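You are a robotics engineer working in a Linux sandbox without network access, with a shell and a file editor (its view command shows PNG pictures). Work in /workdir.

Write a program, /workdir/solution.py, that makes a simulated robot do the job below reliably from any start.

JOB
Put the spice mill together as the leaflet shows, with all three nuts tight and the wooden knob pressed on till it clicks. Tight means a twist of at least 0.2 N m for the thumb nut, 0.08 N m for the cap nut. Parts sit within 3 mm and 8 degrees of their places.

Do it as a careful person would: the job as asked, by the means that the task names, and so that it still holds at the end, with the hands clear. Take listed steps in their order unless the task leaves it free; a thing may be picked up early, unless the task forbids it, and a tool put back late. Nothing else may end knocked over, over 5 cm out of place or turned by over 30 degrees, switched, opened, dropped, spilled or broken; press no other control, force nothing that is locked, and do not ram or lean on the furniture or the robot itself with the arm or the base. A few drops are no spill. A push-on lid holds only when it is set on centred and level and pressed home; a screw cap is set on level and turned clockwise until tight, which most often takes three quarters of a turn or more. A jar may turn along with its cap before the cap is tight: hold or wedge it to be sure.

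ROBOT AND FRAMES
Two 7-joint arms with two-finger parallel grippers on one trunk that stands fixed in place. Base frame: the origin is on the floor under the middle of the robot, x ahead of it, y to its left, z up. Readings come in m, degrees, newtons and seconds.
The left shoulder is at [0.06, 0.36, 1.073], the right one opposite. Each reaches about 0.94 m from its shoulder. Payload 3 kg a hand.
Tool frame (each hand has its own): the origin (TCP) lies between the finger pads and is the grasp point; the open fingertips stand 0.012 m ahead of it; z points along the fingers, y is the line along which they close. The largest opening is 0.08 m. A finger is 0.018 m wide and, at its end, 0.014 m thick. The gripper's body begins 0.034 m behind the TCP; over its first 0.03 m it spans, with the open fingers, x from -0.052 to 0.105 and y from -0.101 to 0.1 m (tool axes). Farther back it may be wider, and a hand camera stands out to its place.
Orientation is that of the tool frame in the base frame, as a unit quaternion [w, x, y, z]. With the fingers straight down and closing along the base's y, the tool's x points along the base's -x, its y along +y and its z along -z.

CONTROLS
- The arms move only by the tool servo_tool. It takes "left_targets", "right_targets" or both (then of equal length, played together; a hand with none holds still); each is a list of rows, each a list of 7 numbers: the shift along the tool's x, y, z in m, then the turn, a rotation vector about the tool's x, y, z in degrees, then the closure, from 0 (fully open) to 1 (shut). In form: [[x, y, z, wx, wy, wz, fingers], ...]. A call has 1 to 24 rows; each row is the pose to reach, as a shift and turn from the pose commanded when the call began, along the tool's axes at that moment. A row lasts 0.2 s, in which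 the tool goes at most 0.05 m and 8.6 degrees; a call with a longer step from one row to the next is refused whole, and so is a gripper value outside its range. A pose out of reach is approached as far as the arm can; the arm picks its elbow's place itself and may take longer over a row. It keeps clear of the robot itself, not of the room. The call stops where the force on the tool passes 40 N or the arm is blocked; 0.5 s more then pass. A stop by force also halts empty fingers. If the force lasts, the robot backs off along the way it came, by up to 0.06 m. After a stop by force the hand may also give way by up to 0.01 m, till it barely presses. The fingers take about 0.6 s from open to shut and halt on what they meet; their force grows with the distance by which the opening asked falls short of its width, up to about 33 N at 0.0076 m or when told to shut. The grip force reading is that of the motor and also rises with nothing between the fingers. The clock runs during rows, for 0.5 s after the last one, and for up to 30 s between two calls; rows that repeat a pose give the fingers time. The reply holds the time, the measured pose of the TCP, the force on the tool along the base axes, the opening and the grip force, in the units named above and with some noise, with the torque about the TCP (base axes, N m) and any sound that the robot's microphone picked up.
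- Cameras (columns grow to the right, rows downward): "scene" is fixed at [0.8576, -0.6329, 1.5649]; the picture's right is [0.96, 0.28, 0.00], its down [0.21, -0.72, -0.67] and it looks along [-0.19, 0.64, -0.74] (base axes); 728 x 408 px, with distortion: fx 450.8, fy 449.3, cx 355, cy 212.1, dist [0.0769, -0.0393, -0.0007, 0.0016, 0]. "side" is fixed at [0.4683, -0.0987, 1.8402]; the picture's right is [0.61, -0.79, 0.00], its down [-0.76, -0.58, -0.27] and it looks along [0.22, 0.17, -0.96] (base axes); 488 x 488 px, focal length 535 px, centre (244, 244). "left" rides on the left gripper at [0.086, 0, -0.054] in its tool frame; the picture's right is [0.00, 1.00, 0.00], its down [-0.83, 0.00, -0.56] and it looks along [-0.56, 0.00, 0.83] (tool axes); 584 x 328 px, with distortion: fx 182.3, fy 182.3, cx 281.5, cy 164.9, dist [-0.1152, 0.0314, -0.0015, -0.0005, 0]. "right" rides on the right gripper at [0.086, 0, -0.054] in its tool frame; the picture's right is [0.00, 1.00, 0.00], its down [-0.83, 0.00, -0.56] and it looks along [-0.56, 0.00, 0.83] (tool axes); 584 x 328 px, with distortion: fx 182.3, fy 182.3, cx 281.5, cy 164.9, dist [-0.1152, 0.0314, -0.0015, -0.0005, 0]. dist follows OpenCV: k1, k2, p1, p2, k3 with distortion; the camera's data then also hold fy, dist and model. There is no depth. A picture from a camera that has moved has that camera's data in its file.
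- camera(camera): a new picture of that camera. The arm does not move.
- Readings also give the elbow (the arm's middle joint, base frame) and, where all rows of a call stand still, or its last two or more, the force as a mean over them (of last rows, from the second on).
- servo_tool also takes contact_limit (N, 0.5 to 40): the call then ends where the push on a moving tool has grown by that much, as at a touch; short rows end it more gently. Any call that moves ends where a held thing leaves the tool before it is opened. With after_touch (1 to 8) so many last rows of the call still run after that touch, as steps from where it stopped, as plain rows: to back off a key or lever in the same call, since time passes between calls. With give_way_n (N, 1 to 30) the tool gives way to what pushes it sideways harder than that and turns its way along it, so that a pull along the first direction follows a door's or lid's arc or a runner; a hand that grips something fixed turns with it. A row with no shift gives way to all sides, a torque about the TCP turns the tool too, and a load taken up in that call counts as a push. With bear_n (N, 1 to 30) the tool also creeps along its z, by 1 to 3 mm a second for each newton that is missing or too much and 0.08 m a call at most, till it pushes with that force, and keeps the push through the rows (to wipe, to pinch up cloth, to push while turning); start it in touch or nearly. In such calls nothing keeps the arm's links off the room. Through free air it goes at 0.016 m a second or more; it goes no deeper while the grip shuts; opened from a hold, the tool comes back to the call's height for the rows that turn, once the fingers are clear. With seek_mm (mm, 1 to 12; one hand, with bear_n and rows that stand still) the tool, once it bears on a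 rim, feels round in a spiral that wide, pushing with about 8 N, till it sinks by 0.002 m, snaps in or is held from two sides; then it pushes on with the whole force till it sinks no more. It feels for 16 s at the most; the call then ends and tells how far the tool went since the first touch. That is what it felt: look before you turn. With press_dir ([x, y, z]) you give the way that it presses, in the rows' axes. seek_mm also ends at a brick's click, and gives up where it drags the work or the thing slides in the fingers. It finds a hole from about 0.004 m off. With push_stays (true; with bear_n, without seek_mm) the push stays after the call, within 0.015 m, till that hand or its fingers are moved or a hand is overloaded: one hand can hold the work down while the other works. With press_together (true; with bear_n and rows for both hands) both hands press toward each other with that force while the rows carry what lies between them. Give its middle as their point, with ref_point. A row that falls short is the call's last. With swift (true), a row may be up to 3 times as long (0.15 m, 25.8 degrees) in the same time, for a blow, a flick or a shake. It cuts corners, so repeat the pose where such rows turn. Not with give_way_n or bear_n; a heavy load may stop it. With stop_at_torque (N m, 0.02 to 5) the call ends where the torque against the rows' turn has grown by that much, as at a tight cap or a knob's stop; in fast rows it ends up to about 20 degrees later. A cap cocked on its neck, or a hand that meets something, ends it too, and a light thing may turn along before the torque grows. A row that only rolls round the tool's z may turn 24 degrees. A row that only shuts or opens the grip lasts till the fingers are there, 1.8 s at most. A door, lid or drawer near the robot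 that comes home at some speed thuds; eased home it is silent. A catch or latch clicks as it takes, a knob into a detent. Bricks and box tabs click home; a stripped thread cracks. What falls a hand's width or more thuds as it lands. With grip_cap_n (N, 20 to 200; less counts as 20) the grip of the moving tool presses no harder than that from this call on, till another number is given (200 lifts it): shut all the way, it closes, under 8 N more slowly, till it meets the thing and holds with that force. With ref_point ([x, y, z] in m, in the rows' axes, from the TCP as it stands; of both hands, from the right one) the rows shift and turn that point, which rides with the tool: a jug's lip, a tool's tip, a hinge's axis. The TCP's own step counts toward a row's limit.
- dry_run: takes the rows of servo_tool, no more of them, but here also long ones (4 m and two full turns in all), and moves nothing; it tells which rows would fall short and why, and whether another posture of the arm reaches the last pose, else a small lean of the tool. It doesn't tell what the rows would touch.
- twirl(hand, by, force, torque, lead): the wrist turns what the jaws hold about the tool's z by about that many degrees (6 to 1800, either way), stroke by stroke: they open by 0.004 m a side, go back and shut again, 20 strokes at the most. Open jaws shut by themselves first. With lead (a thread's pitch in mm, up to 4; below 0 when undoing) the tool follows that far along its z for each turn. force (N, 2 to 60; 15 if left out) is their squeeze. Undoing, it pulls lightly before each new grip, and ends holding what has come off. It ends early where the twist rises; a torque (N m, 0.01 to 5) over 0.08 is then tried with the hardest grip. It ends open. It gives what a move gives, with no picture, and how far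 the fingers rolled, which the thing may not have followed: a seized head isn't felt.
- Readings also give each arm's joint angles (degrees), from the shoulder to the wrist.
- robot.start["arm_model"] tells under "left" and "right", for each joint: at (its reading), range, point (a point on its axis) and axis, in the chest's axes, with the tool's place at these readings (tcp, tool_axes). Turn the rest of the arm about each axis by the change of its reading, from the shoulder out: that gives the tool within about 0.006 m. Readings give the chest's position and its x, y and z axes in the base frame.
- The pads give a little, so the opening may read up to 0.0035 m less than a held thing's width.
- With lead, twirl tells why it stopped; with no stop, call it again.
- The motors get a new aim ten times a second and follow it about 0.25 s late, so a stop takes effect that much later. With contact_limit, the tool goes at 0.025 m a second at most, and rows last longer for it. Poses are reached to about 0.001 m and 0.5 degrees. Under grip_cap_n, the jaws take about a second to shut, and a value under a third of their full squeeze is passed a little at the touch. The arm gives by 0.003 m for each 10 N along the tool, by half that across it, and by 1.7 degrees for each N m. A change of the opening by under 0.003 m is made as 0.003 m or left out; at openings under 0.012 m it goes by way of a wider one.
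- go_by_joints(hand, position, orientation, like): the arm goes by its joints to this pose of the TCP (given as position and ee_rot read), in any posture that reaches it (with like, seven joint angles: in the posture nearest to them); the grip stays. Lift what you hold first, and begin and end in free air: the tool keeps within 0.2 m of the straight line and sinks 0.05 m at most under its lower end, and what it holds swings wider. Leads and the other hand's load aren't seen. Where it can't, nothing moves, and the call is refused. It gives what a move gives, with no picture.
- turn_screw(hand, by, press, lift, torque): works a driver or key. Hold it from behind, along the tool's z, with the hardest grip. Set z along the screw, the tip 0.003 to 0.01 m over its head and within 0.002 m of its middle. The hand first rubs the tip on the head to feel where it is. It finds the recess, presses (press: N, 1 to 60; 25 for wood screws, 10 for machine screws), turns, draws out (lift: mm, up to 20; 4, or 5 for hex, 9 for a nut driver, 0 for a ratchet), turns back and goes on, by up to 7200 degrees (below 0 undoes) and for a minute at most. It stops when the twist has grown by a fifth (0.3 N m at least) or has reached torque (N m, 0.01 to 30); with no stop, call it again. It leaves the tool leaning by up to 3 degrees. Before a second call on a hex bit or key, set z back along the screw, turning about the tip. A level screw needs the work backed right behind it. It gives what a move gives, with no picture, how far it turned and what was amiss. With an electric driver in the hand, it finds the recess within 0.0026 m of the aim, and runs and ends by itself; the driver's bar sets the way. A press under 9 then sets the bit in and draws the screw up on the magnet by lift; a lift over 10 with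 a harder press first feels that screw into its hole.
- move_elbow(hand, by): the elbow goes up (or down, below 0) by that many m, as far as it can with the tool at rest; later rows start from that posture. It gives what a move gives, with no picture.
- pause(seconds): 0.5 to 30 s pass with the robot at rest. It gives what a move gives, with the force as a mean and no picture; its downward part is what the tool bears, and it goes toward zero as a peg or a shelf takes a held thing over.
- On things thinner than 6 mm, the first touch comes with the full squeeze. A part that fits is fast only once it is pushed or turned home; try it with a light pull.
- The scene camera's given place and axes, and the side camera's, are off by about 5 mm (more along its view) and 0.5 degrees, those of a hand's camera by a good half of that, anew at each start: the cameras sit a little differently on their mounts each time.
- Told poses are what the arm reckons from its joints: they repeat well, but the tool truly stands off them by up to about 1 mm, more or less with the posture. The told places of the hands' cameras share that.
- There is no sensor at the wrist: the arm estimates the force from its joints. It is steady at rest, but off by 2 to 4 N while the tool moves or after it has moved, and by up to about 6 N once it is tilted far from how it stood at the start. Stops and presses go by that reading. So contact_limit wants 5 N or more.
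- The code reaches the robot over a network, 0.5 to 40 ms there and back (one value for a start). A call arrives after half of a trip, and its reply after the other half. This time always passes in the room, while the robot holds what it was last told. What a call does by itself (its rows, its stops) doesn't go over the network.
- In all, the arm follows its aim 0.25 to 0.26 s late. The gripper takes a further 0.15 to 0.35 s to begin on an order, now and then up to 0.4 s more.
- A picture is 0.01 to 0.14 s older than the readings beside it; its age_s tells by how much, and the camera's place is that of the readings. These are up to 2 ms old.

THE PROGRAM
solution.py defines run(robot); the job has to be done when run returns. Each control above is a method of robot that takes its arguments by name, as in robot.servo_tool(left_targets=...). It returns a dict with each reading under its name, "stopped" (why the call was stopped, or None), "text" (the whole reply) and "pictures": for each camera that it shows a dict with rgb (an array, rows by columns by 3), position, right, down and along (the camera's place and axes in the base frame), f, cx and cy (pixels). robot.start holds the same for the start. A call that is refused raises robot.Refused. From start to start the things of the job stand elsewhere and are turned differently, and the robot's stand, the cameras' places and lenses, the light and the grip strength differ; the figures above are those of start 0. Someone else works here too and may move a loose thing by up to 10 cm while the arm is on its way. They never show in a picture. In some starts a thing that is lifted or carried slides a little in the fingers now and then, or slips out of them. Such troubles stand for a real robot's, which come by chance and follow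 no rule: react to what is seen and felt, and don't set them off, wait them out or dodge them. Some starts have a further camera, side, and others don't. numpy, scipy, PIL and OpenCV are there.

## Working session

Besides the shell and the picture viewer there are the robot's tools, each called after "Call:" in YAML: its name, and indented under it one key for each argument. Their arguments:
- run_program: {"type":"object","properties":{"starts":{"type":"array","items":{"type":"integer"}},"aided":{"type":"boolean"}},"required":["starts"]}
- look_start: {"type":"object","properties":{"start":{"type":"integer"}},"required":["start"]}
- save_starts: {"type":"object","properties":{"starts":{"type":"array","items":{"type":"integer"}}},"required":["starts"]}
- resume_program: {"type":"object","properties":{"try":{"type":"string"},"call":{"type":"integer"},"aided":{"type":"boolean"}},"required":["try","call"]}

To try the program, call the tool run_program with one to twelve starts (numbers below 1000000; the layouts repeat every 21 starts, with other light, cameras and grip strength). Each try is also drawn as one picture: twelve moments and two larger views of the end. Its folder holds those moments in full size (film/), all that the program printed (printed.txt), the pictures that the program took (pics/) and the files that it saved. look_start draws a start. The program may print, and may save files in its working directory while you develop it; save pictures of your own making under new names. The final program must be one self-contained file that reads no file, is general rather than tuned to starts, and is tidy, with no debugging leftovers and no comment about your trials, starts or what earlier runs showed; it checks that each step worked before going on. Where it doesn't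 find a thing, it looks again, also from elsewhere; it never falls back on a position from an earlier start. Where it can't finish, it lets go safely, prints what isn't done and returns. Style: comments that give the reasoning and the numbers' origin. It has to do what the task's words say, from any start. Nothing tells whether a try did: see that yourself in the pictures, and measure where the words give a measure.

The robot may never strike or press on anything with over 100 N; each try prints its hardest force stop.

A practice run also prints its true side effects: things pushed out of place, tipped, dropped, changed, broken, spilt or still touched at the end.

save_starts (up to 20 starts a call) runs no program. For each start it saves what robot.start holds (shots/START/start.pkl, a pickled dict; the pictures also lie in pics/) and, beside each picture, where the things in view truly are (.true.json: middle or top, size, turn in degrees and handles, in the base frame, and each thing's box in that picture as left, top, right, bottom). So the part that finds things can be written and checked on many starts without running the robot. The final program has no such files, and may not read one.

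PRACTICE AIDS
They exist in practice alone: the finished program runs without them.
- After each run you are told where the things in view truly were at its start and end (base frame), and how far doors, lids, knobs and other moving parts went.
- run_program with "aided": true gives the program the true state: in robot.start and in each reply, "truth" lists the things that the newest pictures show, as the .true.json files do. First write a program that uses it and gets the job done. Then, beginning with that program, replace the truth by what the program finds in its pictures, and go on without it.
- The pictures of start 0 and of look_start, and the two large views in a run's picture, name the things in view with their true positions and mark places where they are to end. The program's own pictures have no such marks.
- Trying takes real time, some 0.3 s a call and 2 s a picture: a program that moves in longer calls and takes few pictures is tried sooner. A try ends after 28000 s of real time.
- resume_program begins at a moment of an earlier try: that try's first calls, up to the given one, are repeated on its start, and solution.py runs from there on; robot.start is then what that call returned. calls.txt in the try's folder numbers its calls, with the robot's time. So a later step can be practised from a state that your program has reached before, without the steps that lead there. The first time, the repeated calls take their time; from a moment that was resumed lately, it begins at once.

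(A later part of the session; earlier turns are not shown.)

Call:
run_program:
  starts: [105,106,107,108,109,110,111,112,113,114,115,116]
  aided: true

```text
start 105: the program ran to its end; ended at 759 s after 661 calls; force stops 0; side effects: none; picture: runs/036_start105/film.png
truly, at the start (base frame, m): mill case middle [0.765, 0.087, 0.82], turned -102.0 degrees; spice drawer middle [0.656, 0.23, 0.761], turned -90.0 degrees; mill shaft middle [0.779, 0.236, 0.813], turned -80.0 degrees; cone burr middle [0.688, 0.297, 0.752], turned -55.0 degrees; ring burr middle [0.688, 0.372, 0.75], turned -98.0 degrees; brass hopper middle [0.918, 0.339, 0.761], turned -116.0 degrees; iron bridge middle [0.839, -0.101, 0.745], turned -103.0 degrees; bronze bush middle [0.666, -0.091, 0.75], turned -62.0 degrees; spacer ring middle [0.76, -0.121, 0.746], turned -114.0 degrees; crank arm middle [0.63, -0.004, 0.753], turned -90.0 degrees; thumb nut middle [0.715, -0.176, 0.748], turned -83.0 degrees; thumb nut middle [0.772, -0.304, 0.748], turned -67.0 degrees; cap nut middle [0.745, -0.24, 0.751], turned -75.0 degrees; wooden knob middle [0.597, -0.163, 0.757], turned -93.0 degrees; shaft holder middle [0.779, 0.236, 0.753], turned -80.0 degrees
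truly, at the end (base frame, m): mill case middle [0.765, 0.087, 0.82], turned -102.0 degrees; spice drawer middle [0.656, 0.23, 0.761], turned -90.0 degrees; mill shaft middle [0.86, 0.358, 0.747], turned -145.0 degrees; cone burr middle [0.688, 0.297, 0.752], turned -55.0 degrees; ring burr middle [0.688, 0.372, 0.75], turned -98.0 degrees; brass hopper middle [0.918, 0.34, 0.761], turned -116.0 degrees; iron bridge middle [0.841, -0.087, 0.745], turned -98.0 degrees; bronze bush middle [0.666, -0.091, 0.75], turned -62.0 degrees; spacer ring middle [0.76, -0.121, 0.746], turned -114.0 degrees; crank arm middle [0.63, -0.004, 0.753], turned -90.0 degrees; thumb nut middle [0.552, -0.113, 0.747], turned -151.0 degrees; thumb nut middle [0.772, -0.304, 0.748], turned -67.0 degrees; cap nut middle [0.932, -0.357, 0.751], turned -74.0 degrees; wooden knob middle [0.715, -0.23, 0.752], turned -114.0 degrees; shaft holder middle [0.779, 0.237, 0.753], turned -80.0 degrees; star knob middle [0.67, 0.695, 0.751], turned -90.0 degrees
shaft:FAIL4 bridge:FAIL1 second thumb nut:FAIL1 knob:FAIL1 cap nut:FAIL1

start 106: the program ran to its end; ended at 1341 s after 1067 calls; force stops 0; side effects: none; picture: runs/036_start106/film.png
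truly, at the start (base frame, m): mill case middle [0.764, 0.073, 0.82], turned -93.0 degrees; spice drawer middle [0.676, 0.277, 0.761], turned -107.0 degrees; mill shaft middle [0.868, 0.247, 0.813], turned -111.0 degrees; cone burr middle [0.784, 0.292, 0.752], turned -77.0 degrees; ring burr middle [0.694, 0.388, 0.75], turned -95.0 degrees; brass hopper middle [0.914, 0.366, 0.761], turned -108.0 degrees; iron bridge middle [0.817, -0.124, 0.745], turned -89.0 degrees; bronze bush middle [0.714, -0.088, 0.75], turned -99.0 degrees; spacer ring middle [0.764, -0.091, 0.746], turned -94.0 degrees; crank arm middle [0.635, 0.02, 0.753], turned -79.0 degrees; thumb nut middle [0.72, -0.203, 0.748], turned -61.0 degrees; thumb nut middle [0.871, -0.332, 0.748], turned -69.0 degrees; cap nut middle [0.794, -0.272, 0.751], turned -79.0 degrees; wooden knob middle [0.783, -0.222, 0.757], turned -109.0 degrees; shaft holder middle [0.868, 0.247, 0.753], turned -111.0 degrees
truly, at the end (base frame, m): mill case middle [0.764, 0.073, 0.82], turned -93.0 degrees; spice drawer middle [0.676, 0.277, 0.761], turned -107.0 degrees; mill shaft middle [0.764, 0.073, 0.866], turned -143.0 degrees; cone burr middle [0.784, 0.292, 0.752], turned -77.0 degrees; ring burr middle [0.694, 0.388, 0.75], turned -95.0 degrees; brass hopper middle [1.002, 0.217, 0.774], turned 94.0 degrees; iron bridge middle [0.753, -0.087, 0.745], turned -47.0 degrees; bronze bush middle [0.713, -0.088, 0.75], turned -99.0 degrees; spacer ring middle [0.68, -0.172, 0.746], turned -162.0 degrees; crank arm middle [0.622, 0.082, 0.752], turned 120.0 degrees; thumb nut middle [0.72, -0.203, 0.748], turned -61.0 degrees; thumb nut middle [0.871, -0.332, 0.748], turned -69.0 degrees; cap nut middle [0.794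, -0.272, 0.751], turned -79.0 degrees; wooden knob middle [0.783, -0.222, 0.757], turned -109.0 degrees; star knob middle [0.67, 0.695, 0.751], turned -90.0 degrees
shaft:ok3 crank:FAIL4 spacer:ok1 hopper:FAIL4 bridge:ok1

start 107: the program ran to its end; ended at 897 s after 784 calls; force stops 0; side effects: none; picture: runs/036_start107/film.png
truly, at the start (base frame, m): mill case middle [0.784, 0.086, 0.82], turned -116.0 degrees; spice drawer middle [0.65, 0.25, 0.761], turned -97.0 degrees; mill shaft middle [0.797, 0.249, 0.813], turned -100.0 degrees; cone burr middle [0.765, 0.325, 0.752], turned -93.0 degrees; ring burr middle [0.611, 0.336, 0.75], turned -82.0 degrees; brass hopper middle [0.85, 0.395, 0.761], turned -74.0 degrees; iron bridge middle [0.836, -0.162, 0.745], turned -103.0 degrees; bronze bush middle [0.816, -0.058, 0.75], turned -84.0 degrees; spacer ring middle [0.675, -0.166, 0.746], turned -114.0 degrees; crank arm middle [0.604, -0.069, 0.753], turned -61.0 degrees; thumb nut middle [0.711, -0.24, 0.748], turned -96.0 degrees; thumb nut middle [0.738, -0.306, 0.748], turned -114.0 degrees; cap nut middle [0.905, -0.232, 0.751], turned -96.0 degrees; wooden knob middle [0.616, -0.157, 0.757], turned -61.0 degrees; shaft holder middle [0.797, 0.249, 0.753], turned -100.0 degrees
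truly, at the end (base frame, m): mill case middle [0.784, 0.086, 0.82], turned -116.0 degrees; spice drawer middle [0.65, 0.25, 0.761], turned -97.0 degrees; mill shaft middle [0.784, 0.086, 0.866], turned -102.0 degrees; cone burr middle [0.765, 0.325, 0.752], turned -93.0 degrees; ring burr middle [0.724, 0.482, 0.75], turned 33.0 degrees; brass hopper middle [0.85, 0.395, 0.761], turned -74.0 degrees; iron bridge middle [0.836, -0.162, 0.745], turned -103.0 degrees; bronze bush middle [0.82, -0.098, 0.752], turned 141.0 degrees; spacer ring middle [0.675, -0.166, 0.746], turned -114.0 degrees; crank arm middle [0.604, -0.069, 0.753], turned -61.0 degrees; thumb nut middle [0.691, -0.224, 0.748], turned 144.0 degrees; thumb nut middle [0.738, -0.306, 0.748], turned -114.0 degrees; cap nut middle [0.905, -0.232, 0.751], turned -96.0 degrees; wooden knob middle [0.75, -0.172, 0.757], turned -102.0 degrees; shaft holder middle [0.795, 0.249, 0.753], turned -100.0 degrees; star knob middle [0.67, 0.695, 0.751], turned -90.0 degrees
shaft:ok1 second thumb nut:ok1 bush:FAIL4 knob:ok1 ring:ok1

start 108: the program ran to its end; ended at 797 s after 615 calls; force stops 0; side effects: mill nut1 on the floor; picture: runs/036_start108/film.png
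truly, at the start (base frame, m): mill case middle [0.743, 0.07, 0.82], turned -105.0 degrees; spice drawer middle [0.69, 0.24, 0.761], turned -88.0 degrees; mill shaft middle [0.858, 0.214, 0.813], turned -84.0 degrees; cone burr middle [0.739, 0.315, 0.752], turned -69.0 degrees; ring burr middle [0.621, 0.35, 0.75], turned -125.0 degrees; brass hopper middle [0.844, 0.392, 0.761], turned -109.0 degrees; iron bridge middle [0.881, -0.144, 0.745], turned -89.0 degrees; bronze bush middle [0.831, -0.064, 0.75], turned -103.0 degrees; spacer ring middle [0.782, -0.083, 0.746], turned -78.0 degrees; crank arm middle [0.684, -0.118, 0.753], turned -74.0 degrees; thumb nut middle [0.799, -0.246, 0.748], turned -104.0 degrees; thumb nut middle [0.741, -0.211, 0.748], turned -112.0 degrees; cap nut middle [0.783, -0.297, 0.751], turned -72.0 degrees; wooden knob middle [0.606, -0.109, 0.757], turned -52.0 degrees
truly, at the end (base frame, m): mill case middle [0.743, 0.07, 0.82], turned -105.0 degrees; spice drawer middle [0.69, 0.24, 0.761], turned -88.0 degrees; mill shaft middle [0.801, 0.326, 0.747], turned 115.0 degrees; cone burr middle [0.739, 0.315, 0.752], turned -69.0 degrees; ring burr middle [0.621, 0.35, 0.75], turned -125.0 degrees; brass hopper middle [0.844, 0.392, 0.761], turned -109.0 degrees; iron bridge middle [0.828, -0.013, 0.745], turned -80.0 degrees; bronze bush middle [0.903, -0.066, 0.751], turned 11.0 degrees; spacer ring middle [0.63, 0.144, 0.746], turned -97.0 degrees; crank arm middle [0.684, -0.118, 0.753], turned -74.0 degrees; thumb nut middle [0.799, -0.246, 0.748], turned -104.0 degrees; cap nut middle [0.783, -0.297, 0.751], turned -72.0 degrees; wooden knob middle [0.606, -0.109, 0.757], turned -52.0 degrees; star knob middle [0.67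, 0.695, 0.751], turned -90.0 degrees
shaft:FAIL4 cone:FAIL0 bridge:FAIL1 bush:FAIL1 second thumb nut:FAIL1

start 109: the program ran to its end; ended at 774 s after 616 calls; force stops 0; side effects: none; picture: runs/036_start109/film.png
truly, at the start (base frame, m): mill case middle [0.781, 0.046, 0.82], turned -77.0 degrees; spice drawer middle [0.625, 0.243, 0.761], turned -98.0 degrees; mill shaft middle [0.783, 0.222, 0.813], turned -73.0 degrees; cone burr middle [0.743, 0.308, 0.752], turned -103.0 degrees; ring burr middle [0.636, 0.344, 0.75], turned -124.0 degrees; brass hopper middle [0.904, 0.304, 0.761], turned -94.0 degrees; iron bridge middle [0.837, -0.152, 0.745], turned -76.0 degrees; bronze bush middle [0.756, -0.101, 0.75], turned -107.0 degrees; spacer ring middle [0.761, -0.155, 0.746], turned -105.0 degrees; crank arm middle [0.661, -0.038, 0.753], turned -79.0 degrees; thumb nut middle [0.777, -0.223, 0.748], turned -108.0 degrees; thumb nut middle [0.813, -0.312, 0.748], turned -85.0 degrees; cap nut middle [0.899, -0.299, 0.751], turned -82.0 degrees; wooden knob middle [0.714, -0.3, 0.757], turned -122.0 degrees; shaft holder middle [0.783, 0.222, 0.753], turned -73.0 degrees
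truly, at the end (base frame, m): mill case middle [0.758, 0.053, 0.82], turned -78.0 degrees; spice drawer middle [0.629, 0.188, 0.761], turned -79.0 degrees; mill shaft middle [0.804, 0.322, 0.747], turned -59.0 degrees; cone burr middle [0.743, 0.308, 0.752], turned -103.0 degrees; ring burr middle [0.636, 0.344, 0.75], turned -124.0 degrees; brass hopper middle [0.904, 0.304, 0.761], turned -94.0 degrees; iron bridge middle [0.837, -0.152, 0.745], turned -76.0 degrees; bronze bush middle [0.756, -0.101, 0.75], turned -107.0 degrees; spacer ring middle [0.762, -0.153, 0.746], turned -105.0 degrees; crank arm middle [0.661, -0.038, 0.753], turned -79.0 degrees; thumb nut middle [0.153, 0.067, 0.053], turned -175.0 degrees; thumb nut middle [0.813, -0.312, 0.748], turned -85.0 degrees; cap nut middle [0.899, -0.299, 0.751], turned -82.0 degrees; wooden knob middle [0.78, -0.367, 0.752], turned -57.0 degrees; shaft holder middle [0.783, 0.222, 0.753], turned -73.0 degrees; star knob middle [0.67, 0.695, 0.751], turned -90.0 degrees
shaft:FAIL4 second thumb nut:FAIL1 ring:FAIL1 knob:FAIL1 crank:FAIL0

start 110: the program ran to its end; ended at 633 s after 540 calls; force stops 0; side effects: none; picture: runs/036_start110/film.png
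truly, at the start (base frame, m): mill case middle [0.753, 0.057, 0.82], turned -62.0 degrees; spice drawer middle [0.71, 0.221, 0.761], turned -78.0 degrees; mill shaft middle [0.82, 0.206, 0.813], turned -84.0 degrees; cone burr middle [0.786, 0.339, 0.752], turned -98.0 degrees; ring burr middle [0.687, 0.362, 0.75], turned -66.0 degrees; brass hopper middle [0.923, 0.3, 0.761], turned -82.0 degrees; iron bridge middle [0.824, -0.135, 0.745], turned -97.0 degrees; bronze bush middle [0.698, -0.092, 0.75], turned -70.0 degrees; spacer ring middle [0.761, -0.154, 0.746], turned -90.0 degrees; crank arm middle [0.593, -0.068, 0.753], turned -84.0 degrees; thumb nut middle [0.725, -0.216, 0.748], turned -115.0 degrees; thumb nut middle [0.779, -0.279, 0.748], turned -67.0 degrees; cap nut middle [0.727, -0.298, 0.751], turned -105.0 degrees; wooden knob middle [0.661, -0.181, 0.757], turned -62.0 degrees; shaft holder middle [0.82, 0.206, 0.753], turned -84.0 degrees
truly, at the end (base frame, m): mill case middle [0.747, 0.058, 0.82], turned -62.0 degrees; spice drawer middle [0.71, 0.221, 0.761], turned -78.0 degrees; mill shaft middle [0.779, 0.179, 0.762], turned -90.0 degrees; cone burr middle [0.786, 0.339, 0.752], turned -98.0 degrees; ring burr middle [0.687, 0.362, 0.75], turned -66.0 degrees; brass hopper middle [0.923, 0.3, 0.761], turned -82.0 degrees; iron bridge middle [0.824, -0.135, 0.745], turned -97.0 degrees; bronze bush middle [0.708, -0.104, 0.751], turned -117.0 degrees; spacer ring middle [0.761, -0.154, 0.746], turned -90.0 degrees; crank arm middle [0.593, -0.068, 0.753], turned -84.0 degrees; thumb nut middle [0.706, -0.205, 0.748], turned 166.0 degrees; thumb nut middle [0.779, -0.279, 0.748], turned -67.0 degrees; cap nut middle [0.727,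 -0.298, 0.751], turned -105.0 degrees; wooden knob middle [0.661, -0.181, 0.757], turned -62.0 degrees; star knob middle [0.67, 0.695, 0.751], turned -90.0 degrees
shaft:FAIL4 second thumb nut:FAIL1 bush:FAIL1 ring:FAIL1 crank:FAIL0

start 111: the program ran to its end; ended at 1007 s after 897 calls; force stops 0; side effects: none; picture: runs/036_start111/film.png
truly, at the start (base frame, m): mill case middle [0.777, 0.089, 0.82], turned -90.0 degrees; spice drawer middle [0.662, 0.221, 0.761], turned -85.0 degrees; mill shaft middle [0.776, 0.228, 0.813], turned -83.0 degrees; cone burr middle [0.758, 0.311, 0.752], turned -67.0 degrees; ring burr middle [0.709, 0.404, 0.75], turned -92.0 degrees; brass hopper middle [0.9, 0.318, 0.761], turned -89.0 degrees; iron bridge middle [0.857, -0.1, 0.745], turned -103.0 degrees; bronze bush middle [0.786, -0.108, 0.75], turned -94.0 degrees; spacer ring middle [0.731, -0.034, 0.746], turned -121.0 degrees; crank arm middle [0.708, -0.131, 0.753], turned -101.0 degrees; thumb nut middle [0.792, -0.202, 0.748], turned -110.0 degrees; thumb nut middle [0.857, -0.308, 0.748], turned -66.0 degrees; cap nut middle [0.717, -0.232, 0.751], turned -94.0 degrees; wooden knob middle [0.779, -0.283, 0.757], turned -108.0 degrees; shaft holder middle [0.776, 0.228, 0.753], turned -83.0 degrees
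truly, at the end (base frame, m): mill case middle [0.777, 0.089, 0.82], turned -90.0 degrees; spice drawer middle [0.753, 0.088, 0.775], turned -90.0 degrees; mill shaft middle [0.777, 0.089, 0.866], turned -148.0 degrees; cone burr middle [0.635, 0.286, 0.752], turned -66.0 degrees; ring burr middle [0.709, 0.404, 0.75], turned -92.0 degrees; brass hopper middle [0.9, 0.318, 0.761], turned -89.0 degrees; iron bridge middle [0.849, -0.06, 0.745], turned -103.0 degrees; bronze bush middle [0.916, -0.128, 0.751], turned -146.0 degrees; spacer ring middle [0.731, -0.034, 0.746], turned -121.0 degrees; crank arm middle [0.704, -0.132, 0.753], turned -105.0 degrees; thumb nut middle [0.661, -0.127, 0.748], turned -36.0 degrees; thumb nut middle [0.857, -0.308, 0.748], turned -66.0 degrees; cap nut middle [0.717, -0.232, 0.751], turned -94.0 degrees; wooden knob middle [0.779, -0.283, 0.757], turned -108.0 degrees; shaft holder middle [0.775, 0.227, 0.753], turned -83.0 degrees; star knob middle [0.67, 0.695, 0.751], turned -90.0 degrees
drawer:ok0 shaft:ok1 bush:FAIL4 second thumb nut:ok1 cone:ok1 bridge:FAIL4

start 112: the program ran to its end; ended at 1287 s after 1082 calls; force stops 0; side effects: mill nut0 on the floor; picture: runs/036_start112/film.png
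truly, at the start (base frame, m): mill case middle [0.804, 0.091, 0.82], turned -88.0 degrees; spice drawer middle [0.648, 0.158, 0.761], turned -100.0 degrees; mill shaft middle [0.811, 0.232, 0.813], turned -64.0 degrees; cone burr middle [0.741, 0.319, 0.752], turned -102.0 degrees; ring burr middle [0.689, 0.374, 0.75], turned -90.0 degrees; brass hopper middle [0.841, 0.363, 0.761], turned -89.0 degrees; iron bridge middle [0.848, -0.106, 0.745], turned -94.0 degrees; bronze bush middle [0.784, -0.06, 0.75], turned -78.0 degrees; spacer ring middle [0.686, -0.107, 0.746], turned -117.0 degrees; crank arm middle [0.622, -0.004, 0.753], turned -70.0 degrees; thumb nut middle [0.789, -0.205, 0.748], turned -108.0 degrees; thumb nut middle [0.825, -0.329, 0.748], turned -62.0 degrees; cap nut middle [0.777, -0.273, 0.751], turned -110.0 degrees; wooden knob middle [0.677, -0.219, 0.757], turned -120.0 degrees; shaft holder middle [0.811, 0.232, 0.753], turned -64.0 degrees
truly, at the end (base frame, m): mill case middle [0.789, 0.092, 0.82], turned -91.0 degrees; spice drawer middle [0.765, 0.092, 0.775], turned -91.0 degrees; mill shaft middle [0.783, 0.091, 0.868], turned -71.0 degrees; cone burr middle [0.741, 0.319, 0.752], turned -102.0 degrees; ring burr middle [0.689, 0.374, 0.75], turned -90.0 degrees; brass hopper middle [0.841, 0.363, 0.761], turned -89.0 degrees; iron bridge middle [0.848, -0.106, 0.745], turned -94.0 degrees; bronze bush middle [0.784, -0.06, 0.75], turned -78.0 degrees; spacer ring middle [0.686, -0.107, 0.746], turned -117.0 degrees; crank arm middle [0.622, -0.004, 0.753], turned -70.0 degrees; thumb nut middle [-0.169, -1.04, 0.013], turned -96.0 degrees; thumb nut middle [0.763, -0.124, 0.748], turned -134.0 degrees; cap nut middle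 [0.765, -0.268, 0.751], turned -106.0 degrees; wooden knob middle [0.728, -0.204, 0.757], turned -167.0 degrees; star knob middle [0.67, 0.695, 0.751], turned -90.0 degrees; shaft holder middle [0.811, 0.232, 0.753], turned -64.0 degrees
drawer:ok0 shaft:ok1 second thumb nut:FAIL4 cap nut:ok1 thumb nut:ok1 knob:ok1

start 113: the program ran to its end; ended at 958 s after 744 calls; force stops 0; side effects: mill nut1 on the floor; picture: runs/036_start113/film.png
truly, at the start (base frame, m): mill case middle [0.751, 0.073, 0.82], turned -98.0 degrees; spice drawer middle [0.623, 0.218, 0.761], turned -96.0 degrees; mill shaft middle [0.792, 0.242, 0.813], turned -67.0 degrees; cone burr middle [0.772, 0.356, 0.752], turned -71.0 degrees; ring burr middle [0.653, 0.362, 0.75], turned -61.0 degrees; brass hopper middle [0.88, 0.366, 0.761], turned -111.0 degrees; iron bridge middle [0.822, -0.152, 0.745], turned -78.0 degrees; bronze bush middle [0.641, 0.056, 0.75], turned -74.0 degrees; spacer ring middle [0.74, -0.092, 0.746], turned -68.0 degrees; crank arm middle [0.612, -0.132, 0.753], turned -123.0 degrees; thumb nut middle [0.737, -0.208, 0.748], turned -69.0 degrees; thumb nut middle [0.702, -0.287, 0.748], turned -73.0 degrees; cap nut middle [0.799, -0.249, 0.751], turned -88.0 degrees; wooden knob middle [0.665, -0.215, 0.757], turned -103.0 degrees
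truly, at the end (base frame, m): mill case middle [0.751, 0.073, 0.82], turned -98.0 degrees; spice drawer middle [0.728, 0.077, 0.775], turned -98.0 degrees; mill shaft middle [0.876, 0.352, 0.747], turned -130.0 degrees; cone burr middle [0.772, 0.356, 0.752], turned -71.0 degrees; ring burr middle [0.653, 0.362, 0.75], turned -61.0 degrees; brass hopper middle [0.897, 0.38, 0.761], turned -74.0 degrees; iron bridge middle [0.817, -0.109, 0.745], turned -78.0 degrees; bronze bush middle [0.63, -0.02, 0.75], turned -83.0 degrees; spacer ring middle [0.74, -0.092, 0.746], turned -68.0 degrees; crank arm middle [0.612, -0.132, 0.753], turned -123.0 degrees; thumb nut middle [0.58, -0.092, 0.748], turned -85.0 degrees; thumb nut middle [0.626, -0.435, 0.013], turned 128.0 degrees; cap nut middle [0.799, -0.249, 0.751], turned -88.0 degrees; wooden knob middle [0.665, -0.215, 0.757], turned -103.0 degrees; shaft holder middle [0.793, 0.242, 0.753], turned -66.0 degrees; star knob middle [0.67, 0.695, 0.751], turned -90.0 degrees
drawer:ok0 shaft:FAIL4 thumb nut:FAIL1 second thumb nut:FAIL1 cone:FAIL0 bridge:FAIL1

start 114: the program ran to its end; ended at 1092 s after 889 calls; force stops 0; side effects: none; picture: runs/036_start114/film.png
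truly, at the start (base frame, m): mill case middle [0.755, 0.069, 0.82], turned -78.0 degrees; spice drawer middle [0.715, 0.216, 0.761], turned -81.0 degrees; mill shaft middle [0.827, 0.252, 0.813], turned -81.0 degrees; cone burr middle [0.758, 0.294, 0.752], turned -63.0 degrees; ring burr middle [0.599, 0.306, 0.75], turned -68.0 degrees; brass hopper middle [0.873, 0.372, 0.761], turned -53.0 degrees; iron bridge middle [0.826, -0.152, 0.745], turned -89.0 degrees; bronze bush middle [0.641, -0.026, 0.75], turned -105.0 degrees; spacer ring middle [0.756, -0.172, 0.746], turned -95.0 degrees; crank arm middle [0.676, -0.133, 0.753], turned -114.0 degrees; thumb nut middle [0.768, -0.232, 0.748], turned -91.0 degrees; thumb nut middle [0.803, -0.341, 0.748], turned -78.0 degrees; cap nut middle [0.878, -0.292, 0.751], turned -114.0 degrees; wooden knob middle [0.578, -0.151, 0.757], turned -100.0 degrees; shaft holder middle [0.827, 0.252, 0.753], turned -81.0 degrees
truly, at the end (base frame, m): mill case middle [0.755, 0.069, 0.82], turned -78.0 degrees; spice drawer middle [0.72, 0.205, 0.761], turned -99.0 degrees; mill shaft middle [0.916, 0.311, 0.747], turned 43.0 degrees; cone burr middle [0.758, 0.294, 0.752], turned -63.0 degrees; ring burr middle [0.599, 0.306, 0.75], turned -68.0 degrees; brass hopper middle [0.803, 0.341, 0.761], turned -53.0 degrees; iron bridge middle [0.826, -0.152, 0.745], turned -91.0 degrees; bronze bush middle [0.641, -0.026, 0.75], turned -105.0 degrees; spacer ring middle [0.751, -0.17, 0.746], turned -91.0 degrees; crank arm middle [0.676, -0.133, 0.753], turned -114.0 degrees; thumb nut middle [0.775, -0.17, 0.753], turned -69.0 degrees; thumb nut middle [0.803, -0.341, 0.748], turned -78.0 degrees; cap nut middle [0.878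, -0.292, 0.751], turned -114.0 degrees; wooden knob middle [0.578, -0.151, 0.757], turned -100.0 degrees; star knob middle [0.67, 0.695, 0.751], turned -90.0 degrees; shaft holder middle [0.836, 0.253, 0.753], turned -89.0 degrees
shaft:FAIL4 second thumb nut:FAIL1 ring:FAIL1 hopper:FAIL1 bridge:FAIL1

start 115: the program ran to its end; ended at 908 s after 697 calls; force stops 0; side effects: none; picture: runs/036_start115/film.png
truly, at the start (base frame, m): mill case middle [0.785, 0.053, 0.82], turned -77.0 degrees; spice drawer middle [0.68, 0.251, 0.761], turned -87.0 degrees; mill shaft middle [0.83, 0.245, 0.813], turned -105.0 degrees; cone burr middle [0.753, 0.379, 0.752], turned -83.0 degrees; ring burr middle [0.621, 0.374, 0.75], turned -68.0 degrees; brass hopper middle [0.856, 0.352, 0.761], turned -80.0 degrees; iron bridge middle [0.832, -0.15, 0.745], turned -91.0 degrees; bronze bush middle [0.703, -0.092, 0.75], turned -118.0 degrees; spacer ring middle [0.751, -0.121, 0.746], turned -106.0 degrees; crank arm middle [0.6, -0.024, 0.753], turned -91.0 degrees; thumb nut middle [0.775, -0.237, 0.748], turned -105.0 degrees; thumb nut middle [0.649, -0.297, 0.748], turned -107.0 degrees; cap nut middle [0.72, -0.285, 0.751], turned -81.0 degrees; wooden knob middle [0.721, -0.178, 0.757], turned -96.0 degrees
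truly, at the end (base frame, m): mill case middle [0.762, 0.06, 0.82], turned -77.0 degrees; spice drawer middle [0.68, 0.251, 0.761], turned -87.0 degrees; mill shaft middle [0.897, 0.311, 0.747], turned 46.0 degrees; cone burr middle [0.753, 0.379, 0.752], turned -83.0 degrees; ring burr middle [0.621, 0.374, 0.75], turned -68.0 degrees; brass hopper middle [0.856, 0.352, 0.761], turned -80.0 degrees; iron bridge middle [0.857, -0.157, 0.745], turned -94.0 degrees; bronze bush middle [0.814, -0.171, 0.752], turned 27.0 degrees; spacer ring middle [0.751, -0.121, 0.746], turned -106.0 degrees; crank arm middle [0.6, -0.024, 0.753], turned -91.0 degrees; thumb nut middle [0.775, -0.237, 0.748], turned -105.0 degrees; thumb nut middle [0.649, -0.297, 0.748], turned -107.0 degrees; cap nut middle [0.72, -0.285, 0.751], turned -81.0 degrees; wooden knob middle [0.721, -0.178, 0.757], turned -96.0 degrees; star knob middle [0.67, 0.695, 0.751], turned -90.0 degrees; shaft holder middle [0.83, 0.245, 0.753], turned -105.0 degrees
shaft:FAIL4 cone:FAIL0 bridge:FAIL1 crank:FAIL0 bush:FAIL4

start 116: the program ran to its end; ended at 1243 s after 924 calls; force stops 0; side effects: none; picture: runs/036_start116/film.png
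truly, at the start (base frame, m): mill case middle [0.795, 0.034, 0.82], turned -101.0 degrees; spice drawer middle [0.677, 0.175, 0.761], turned -91.0 degrees; mill shaft middle [0.856, 0.184, 0.813], turned -81.0 degrees; cone burr middle [0.648, 0.342, 0.752], turned -113.0 degrees; ring burr middle [0.771, 0.251, 0.75], turned -78.0 degrees; brass hopper middle [0.899, 0.317, 0.761], turned -88.0 degrees; iron bridge middle [0.837, -0.158, 0.745], turned -109.0 degrees; bronze bush middle [0.711, -0.089, 0.75], turned -93.0 degrees; spacer ring middle [0.666, -0.156, 0.746], turned -117.0 degrees; crank arm middle [0.628, -0.062, 0.753], turned -111.0 degrees; thumb nut middle [0.764, -0.213, 0.748], turned -101.0 degrees; thumb nut middle [0.845, -0.332, 0.748], turned -89.0 degrees; cap nut middle [0.763, -0.284, 0.751], turned -60.0 degrees; wooden knob middle [0.677, -0.229, 0.757], turned -95.0 degrees
truly, at the end (base frame, m): mill case middle [0.774, 0.038, 0.82], turned -103.0 degrees; spice drawer middle [0.751, 0.043, 0.775], turned -103.0 degrees; mill shaft middle [0.774, 0.038, 0.866], turned 79.0 degrees; cone burr middle [0.649, 0.427, 0.752], turned 13.0 degrees; ring burr middle [0.673, 0.215, 0.75], turned -85.0 degrees; brass hopper middle [0.899, 0.317, 0.761], turned -88.0 degrees; iron bridge middle [0.837, -0.158, 0.745], turned -109.0 degrees; bronze bush middle [0.712, -0.091, 0.75], turned -93.0 degrees; spacer ring middle [0.644, -0.15, 0.746], turned -113.0 degrees; crank arm middle [0.684, -0.078, 0.753], turned 34.0 degrees; thumb nut middle [0.647, 0.174, 0.748], turned -107.0 degrees; thumb nut middle [0.845, -0.332, 0.748], turned -89.0 degrees; cap nut middle [0.763, -0.284, 0.751], turned -60.0 degrees; wooden knob middle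 [0.677, -0.229, 0.757], turned -95.0 degrees; star knob middle [0.67, 0.695, 0.751], turned -90.0 degrees
drawer:ok0 shaft:ok2 second thumb nut:ok1 ring:ok1 crank:ok1 cone:ok1
```

```bash
cd /workdir; cat > rs.sh <<'EOF'
#!/bin/bash
# rs.sh RUN_DIR NAME [width]: the log of one drop test
awk -v n="===== $2" '$0==n{f=1} f&&/^RESULT/{print;exit} f' runs/$1/log.txt | sed -n '/DROPPED/,$p' | grep -v "^  found\|^  case\|^setback\|unwound" | sed 's/  */ /g' | cut -c1-${3:-170}
EOF
chmod +x rs.sh; for s in 105 108 109 110; do echo "### $s"; ./rs.sh 036_start$s shaft 150 | head -24; done; grep -A12 Traceback runs/036_start105/log.txt | tail -8
```

```text
### 105
DROPPED shaft from [778. 237. 974.] -50
MISHAP Mishap('forced drop') ['t=141 p=[775.9 211.7 973.9] F=[-0.1 0.9 -0.6] Mz=-0.04 w=0.0 g=24.9 ']
 truth shaft [860. 358. 733.] tilt 92 | in case [-284.8 36.6 -7. ] -43
#25 survey t=182 cpu=45 {'shaft': (860, 358, 733, 92)}
 #41 examined shaft 0.35 [751.3 525.8 748.8] yaw 179.8 lean 92.0[err [-43.5 167.6 -0.5] tilt 92]
 #44 inspect shaft high 4.0 lean 0 q 0.15
MISHAP Mishap('not found: shaft') ['t=210 p=[646.1 47.6 916.4] F=[ 0.2 -0.4 1.1] Mz=-0.14 w=80.0 g=0.1 ']
 unwind t=214 p=[645.7 47. 961.4] F=[-0.4 -0.3 0.2] Mz=-0.20 w=80.0 g=0.2 [96.4, 48.3, -67.5, 120.5, 12.9, 13.9, -125.9]
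#48 survey t=249 cpu=62 {'shaft': (860, 358, 733, 92)}
 #64 examined shaft 0.25 [887.9 318.4 747.7] yaw 128.6 lean 87.4[err [-13.2 10.9 3.7] tilt 92]
 unwind t=280 p=[ 473. -144.3 804.7] F=[-0.7 2.1 1.4] Mz=-0.13 w=80.0 g=0.0 [-15.0, 24.3, 36.0, 139.4, -161.4, 18.3, -33.3]
 unwind t=292 p=[508.6 -67. 804.5] F=[-1.5 1.5 1.1] Mz=-0.06 w=80.0 g=0.1 [-10.5, 33.0, 37.3, 129.3, -142.2, 19.7, -52.6]
 #69 examined shaft 0.00 None
 unwind t=302 p=[ 557.9 -160.8 804.2] F=[-0.8 0.7 2.6] Mz=-0.07 w=80.0 g=0.1 [127.6, -58.0, -119.0, 132.3, -135.8, 29.3, -95.0]
 #72 examined shaft 0.34 [1013.6 522.9 748.8] yaw -1.1 lean 92.0[err [ 88.4 166.1 -0.5] tilt 92]
 #75 inspect shaft high 4.3 lean 0 q 0.15
MISHAP Mishap('not found: shaft') ['t=336 p=[641. 78.5 918.3] F=[-1.1 0. 0.8] Mz=-0.08 w=80.0 g=0.0 ']
 unwind t=340 p=[640.9 78.9 963. ] F=[0.5 0.1 1.4] Mz=-0.12 w=80.0 g=0.0 [89.3, 36.6, -60.1, 129.1, 18.1, -3.0, -149.9]
#79 survey t=377 cpu=93 {'shaft': (860, 358, 733, 92)}
 #95 examined shaft 0.28 [804.3 422. 748.8] yaw 129.7 lean 92.0[err [-14.1 13.9 -0.5] tilt 92]
 unwind t=410 p=[473.6 93.6 804. ] F=[-1.5 0.1 1.2] Mz=0.00 w=80.0 g=0.0 [-40.2, 46.8, 59.5, 139.5, -142.6, 29.4, -75.5]
 unwind t=423 p=[559.4 100.4 803.4] F=[0.7 0.5 1.1] Mz=-0.05 w=80.0 g=0.0 [135.5, -61.1, -118.9, 128.2, -133.1, 30.6, -98.6]
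 #100 examined shaft 0.04 [553.4 30.1 787.7] yaw 84.3 lean 110.5[err [-312.7 -388.7 17.8] tilt 92]
 unwind t=437 p=[503.1 11.6 804.8] F=[-1.1 -0.1 0.5] Mz=0.03 w=80.0 g=0.0 [13.8, 31.5, 19.6, 121.5, -145.6, 11.8, -41.7]
### 108
DROPPED shaft from [850. 216. 961.] -28
MISHAP Mishap('forced drop') ['t=148 p=[833.4 203.4 959.9] F=[1.3 0.8 0.9] Mz=-0.04 w=0.0 g=33.1 ']
 truth shaft [801. 326. 733.] tilt 92 | in case [-262.3 -10.2 -7. ] -140
#25 survey t=192 cpu=48 {'shaft': (801, 326, 733, 92)}
 #41 examined shaft 0.42 [725.7 292.2 748.8] yaw -155.3 lean 92.0[err [-16.1 -6.6 -0.5] tilt 92]
 unwind t=225 p=[ 457.6 -134.2 804.1] F=[ 0.2 1.4 -0.7] Mz=0.07 w=80.0 g=0.1 [-11.6, 23.0, 34.9, 140.7, -163.2, 18.5, -30.4]
 unwind t=238 p=[490.7 -55.3 804.7] F=[-0.4 2.6 -0.1] Mz=0.00 w=80.0 g=0.1 [-17.6, 36.2, 45.5, 131.9, -139.9, 23.4, -59.4]
 #46 examined shaft 0.00 None
 unwind t=253 p=[ 544.3 -146.1 805.2] F=[ 0.9 3.6 -0. ] Mz=0.06 w=80.0 g=0.0 [128.1, -58.4, -118.2, 133.7, -136.5, 29.9, -95.2]
 #49 examined shaft 0.23 [ 809.8 -384.7 748.8] yaw -179.6 lean 92.0[err [ 7.400e+01 -7.103e+02 -5.000e-01] tilt 92]
 #52 inspect shaft high 1.9 lean 0 q 0.20
MISHAP Mishap('not found: shaft') ['t=288 p=[620.5 86.3 918.6] F=[ 0.9 -1. 0.4] Mz=0.24 w=80.0 g=0.0 ']
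 unwind t=294 p=[621. 86.3 963.6] F=[ 0.5 -1. 0.6] Mz=0.12 w=80.0 g=0.1 [101.0, 57.6, -66.6, 107.3, 30.1, 20.6, -138.7]
#56 survey t=327 cpu=89 {'shaft': (801, 326, 733, 92)}
 #72 examined shaft 0.44 [733.5 295.1 748.8] yaw -154.6 lean 92.0[err [-8.7 -2.8 -0.5] tilt 92]
 unwind t=353 p=[763.5 271.2 804.4] F=[2.2 1.3 3. ] Mz=-0.11 w=80.0 g=0.0 [13.1, 46.2, -5.4, 110.7, 3.4, -14.8, -175.6]
 unwind t=363 p=[461.1 310.4 804.2] F=[ 0.4 -0.7 0.3] Mz=-0.01 w=80.0 g=0.0 [96.0, -50.2, -113.0, 155.3, -148.6, 36.9, -78.1]
 unwind t=373 p=[536.6 354.3 803.5] F=[ 1.9 -0.4 0.2] Mz=0.01 w=80.0 g=0.1 [95.2, -60.9, -115.1, 143.3, -141.6, 34.4, -96.0]
 #79 examined shaft 0.00 None
 unwind t=383 p=[524.3 248.2 803.7] F=[2.9 0.4 2.9] Mz=-0.20 w=80.0 g=0.2 [118.6, -46.1, -117.9, 143.6, -140.7, 36.0, -70.4]
 unwind t=398 p=[ 454. -183.9 804. ] F=[ 1. 1.8 -1.2] Mz=0.21 w=80.0 g=0.0 [-26.0, 22.2, 42.5, 145.6, -163.5, 20.9, -32.2]
 unwind t=410 p=[ 495.1 -106.9 804.3] F=[ 0.1 1.2 -0.8] Mz=0.06 w=80.0 g=0.1 [-14.2, 29.2, 37.8, 134.6, -146.5, 20.3, -45.9]
 #86 examined shaft 0.00 None
 unwind t=420 p=[ 537.9 -204. 804.3] F=[0. 2.7 0.5] Mz=-0.10 w=80.0 g=0.1 [119.5, -56.3, -117.7, 138.0, -139.7, 30.1, -92.1]
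### 109
DROPPED shaft from [783. 223. 973.] -33
MISHAP Mishap('forced drop') ['t=173 p=[746.5 222.1 973.2] F=[-0. -0.2 1.1] Mz=0.10 w=0.0 g=31.5 ']
 truth shaft [804. 322. 732.] tilt 92 | in case [-253.6 100.9 -8. ] 19
#32 survey t=211 cpu=51 {'shaft': (804, 322, 732, 92)}
 #48 examined shaft 0.50 [746.3 290.3 748.8] yaw -151.1 lean 92.0[err [-0.6 -0.2 -0.5] tilt 92]
 #49 examined shaft 0.22 [ 985.3 -386.7 748.8] yaw -1.3 lean 92.0[err [ 1.161e+02 -7.072e+02 -5.000e-01] tilt 92]
 #50 examined shaft 0.15 [ 886.9 -504.6 798.8] yaw -98.0 lean 110.5[err [ 91.4 -766.1 28.9] tilt 92]
 #53 inspect shaft high 3.5 lean 0 q 0.15
MISHAP Mishap('not found: shaft') ['t=291 p=[636. 73.5 918.1] F=[-1.3 0.4 2.7] Mz=-0.01 w=80.1 g=0.0 ']
 unwind t=296 p=[636. 73.3 962.7] F=[-2.7 0.6 0.7] Mz=-0.13 w=80.1 g=0.0 [95.1, 51.3, -61.8, 107.6, 11.0, 18.5, -124.8]
#57 survey t=327 cpu=103 {'shaft': (804, 322, 732, 92)}
 #73 examined shaft 0.47 [746.7 290.3 748.8] yaw -150.9 lean 92.0[err [-0.3 -0. -0.5] tilt 92]
 #74 examined shaft 0.21 [ 985.8 -386.8 748.8] yaw -1.4 lean 92.0[err [ 1.166e+02 -7.073e+02 -5.000e-01] tilt 92]
 unwind t=387 p=[455.6 291.7 804.1] F=[-0.2 -1.7 -1.5] Mz=0.14 w=80.1 g=0.0 [-52.4, 22.5, 52.3, 151.3, -163.5, 23.7, -35.7]
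 unwind t=401 p=[532.7 331.3 804.5] F=[-0.6 -2.3 0.2] Mz=0.36 w=80.1 g=0.1 [98.2, -59.5, -115.4, 143.5, -141.9, 33.2, -94.8]
 #79 examined shaft 0.00 None
 unwind t=411 p=[515. 227.9 804. ] F=[ 0.9 -1.2 -0.1] Mz=0.24 w=80.1 g=0.0 [120.3, -46.5, -117.4, 144.3, -141.0, 36.4, -70.9]
 #84 inspect shaft high 3.4 lean 0 q 0.21
MISHAP Mishap('not found: shaft') ['t=421 p=[632.5 50.7 918.6] F=[ 1. -1.8 -0.7] Mz=0.31 w=80.1 g=0.0 ']
#86 survey t=458 cpu=141 {'shaft': (804, 322, 732, 92)}
 #102 examined shaft 0.49 [746.7 290.3 748.8] yaw -150.9 lean 92.0[err [-0.3 0. -0.5] tilt 92]
 unwind t=480 p=[765.6 262.4 803.7] F=[ 0.3 -2.1 -0.8] Mz=0.15 w=80.1 g=0.1 [13.9, 46.7, -7.2, 109.9, -4.5, -14.5, -168.1]
 unwind t=490 p=[473.8 285.8 804.6] F=[ 0.9 -2.5 -0.7] Mz=0.33 w=80.1 g=0.0 [100.0, -53.3, -113.2, 153.1, -146.8, 37.8, -81.7]
 unwind t=500 p=[550.9 326.1 803.7] F=[ 0.1 -0.8 -1.1] Mz=0.23 w=80.1 g=0.1 [102.8, -57.8, -116.7, 140.0, -140.4, 31.4, -93.6]
### 110
DROPPED shaft from [ 820. 205. 1048.] -28
MISHAP Mishap('forced drop') ['t=185 p=[ 814.1 185.7 1048.1] F=[ 1.9 -0.6 -0. ] Mz=0.00 w=0.0 g=23.0 ']
 truth shaft [779. 179. 735.] tilt 74 | in case [-91.8 85.1 -5. ] -28
#33 survey t=220 cpu=55 {'shaft': (779, 179, 735, 74)}
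 #50 examined shaft 0.52 [716.6 176.3 741.5] yaw 1.0 lean 72.8[err [-0. -1.6 -1.3] tilt 74]
plan shaft at [716.6 176.3 741.5] yaw 1.0 lean 72.8: None
plan shaft at [716.6 176.3 741.5] yaw 1.0 lean 72.8: None
MISHAP Mishap('the shaft could not be taken') ['t=238 p=[750. 132.4 919.5] F=[ 1.8 -2.8 -0.6] Mz=0.28 w=79.9 g=0.1 ']
#55 survey t=289 cpu=78 {'shaft': (779, 179, 735, 74)}
plan shaft at [716.8 174.2 741.5] yaw 1.9 lean 72.8: None
plan shaft at [716.8 174.2 741.5] yaw 1.9 lean 72.8: None
MISHAP Mishap('the shaft could not be taken') ['t=289 p=[779.4 359.8 974.6] F=[ 1.8 -0.3 0.6] Mz=0.04 w=79.9 g=0.1 ']
#74 survey t=335 cpu=87 {'shaft': (779, 179, 735, 74)}
 #91 examined shaft 0.51 [717. 175.5 739.6] yaw 1.8 lean 71.8[err [-0. -1.5 -2. ] tilt 74]
 unwind t=372 p=[460.7 349.2 805. ] F=[ 3. -2.3 -0.6] Mz=0.32 w=79.9 g=0.1 [-89.5, 48.9, 67.3, 155.9, -149.6, 36.6, -76.8]
 unwind t=384 p=[531.5 399.8 803.8] F=[ 2.2 -2.1 0.9] Mz=0.23 w=79.9 g=0.1 [88.4, -62.0, -114.8, 144.0, -141.3, 34.9, -97.8]
 #96 examined shaft 0.00 None
 unwind t=399 p=[527.7 294.1 804.8] F=[ 1.9 -1. -0.2] Mz=0.27 w=79.9 g=0.0 [112.7, -45.2, -117.7, 144.4, -141.2, 35.6, -69.6]
 #99 examined shaft 0.45 [923.2 524.1 748.8] yaw 0.4 lean 92.0[err [ 79. 344.6 -15.5] tilt 74]
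 #102 inspect shaft high 0.7 lean 0 q 0.28
 unwind t=426 p=[627.5 23. 917.7] F=[ 1.3 -0.7 1.4] Mz=0.05 w=79.9 g=0.1 [93.9, 48.2, -61.7, 121.4, 2.3, 9.3, -114.9]
 #105 examined bush 0.72 [698.1 -93.4 740. ] yaw 0.0 lean 0.0[err [ 0.1 -1.4 0. ] tilt 0]
MISHAP Mishap('the shaft was not found') ['t=446 p=[ 690.1 -154.6 804.2] F=[ 0.4 3.4 -0.4] Mz=-0.28 w=79.9 g=0.0 ']
RESULT shaft:FAIL4
    self.survey()
    ~~~~~~~~~~~^^
  File "solution.py", line 2094, in survey
    _survey(self)
    ~~~~~~~^^^^^^
  File "solution.py", line 1228, in survey
    if self.over_seat(part):
       ~~~~~~~~~~~~~~^^^^^^
```

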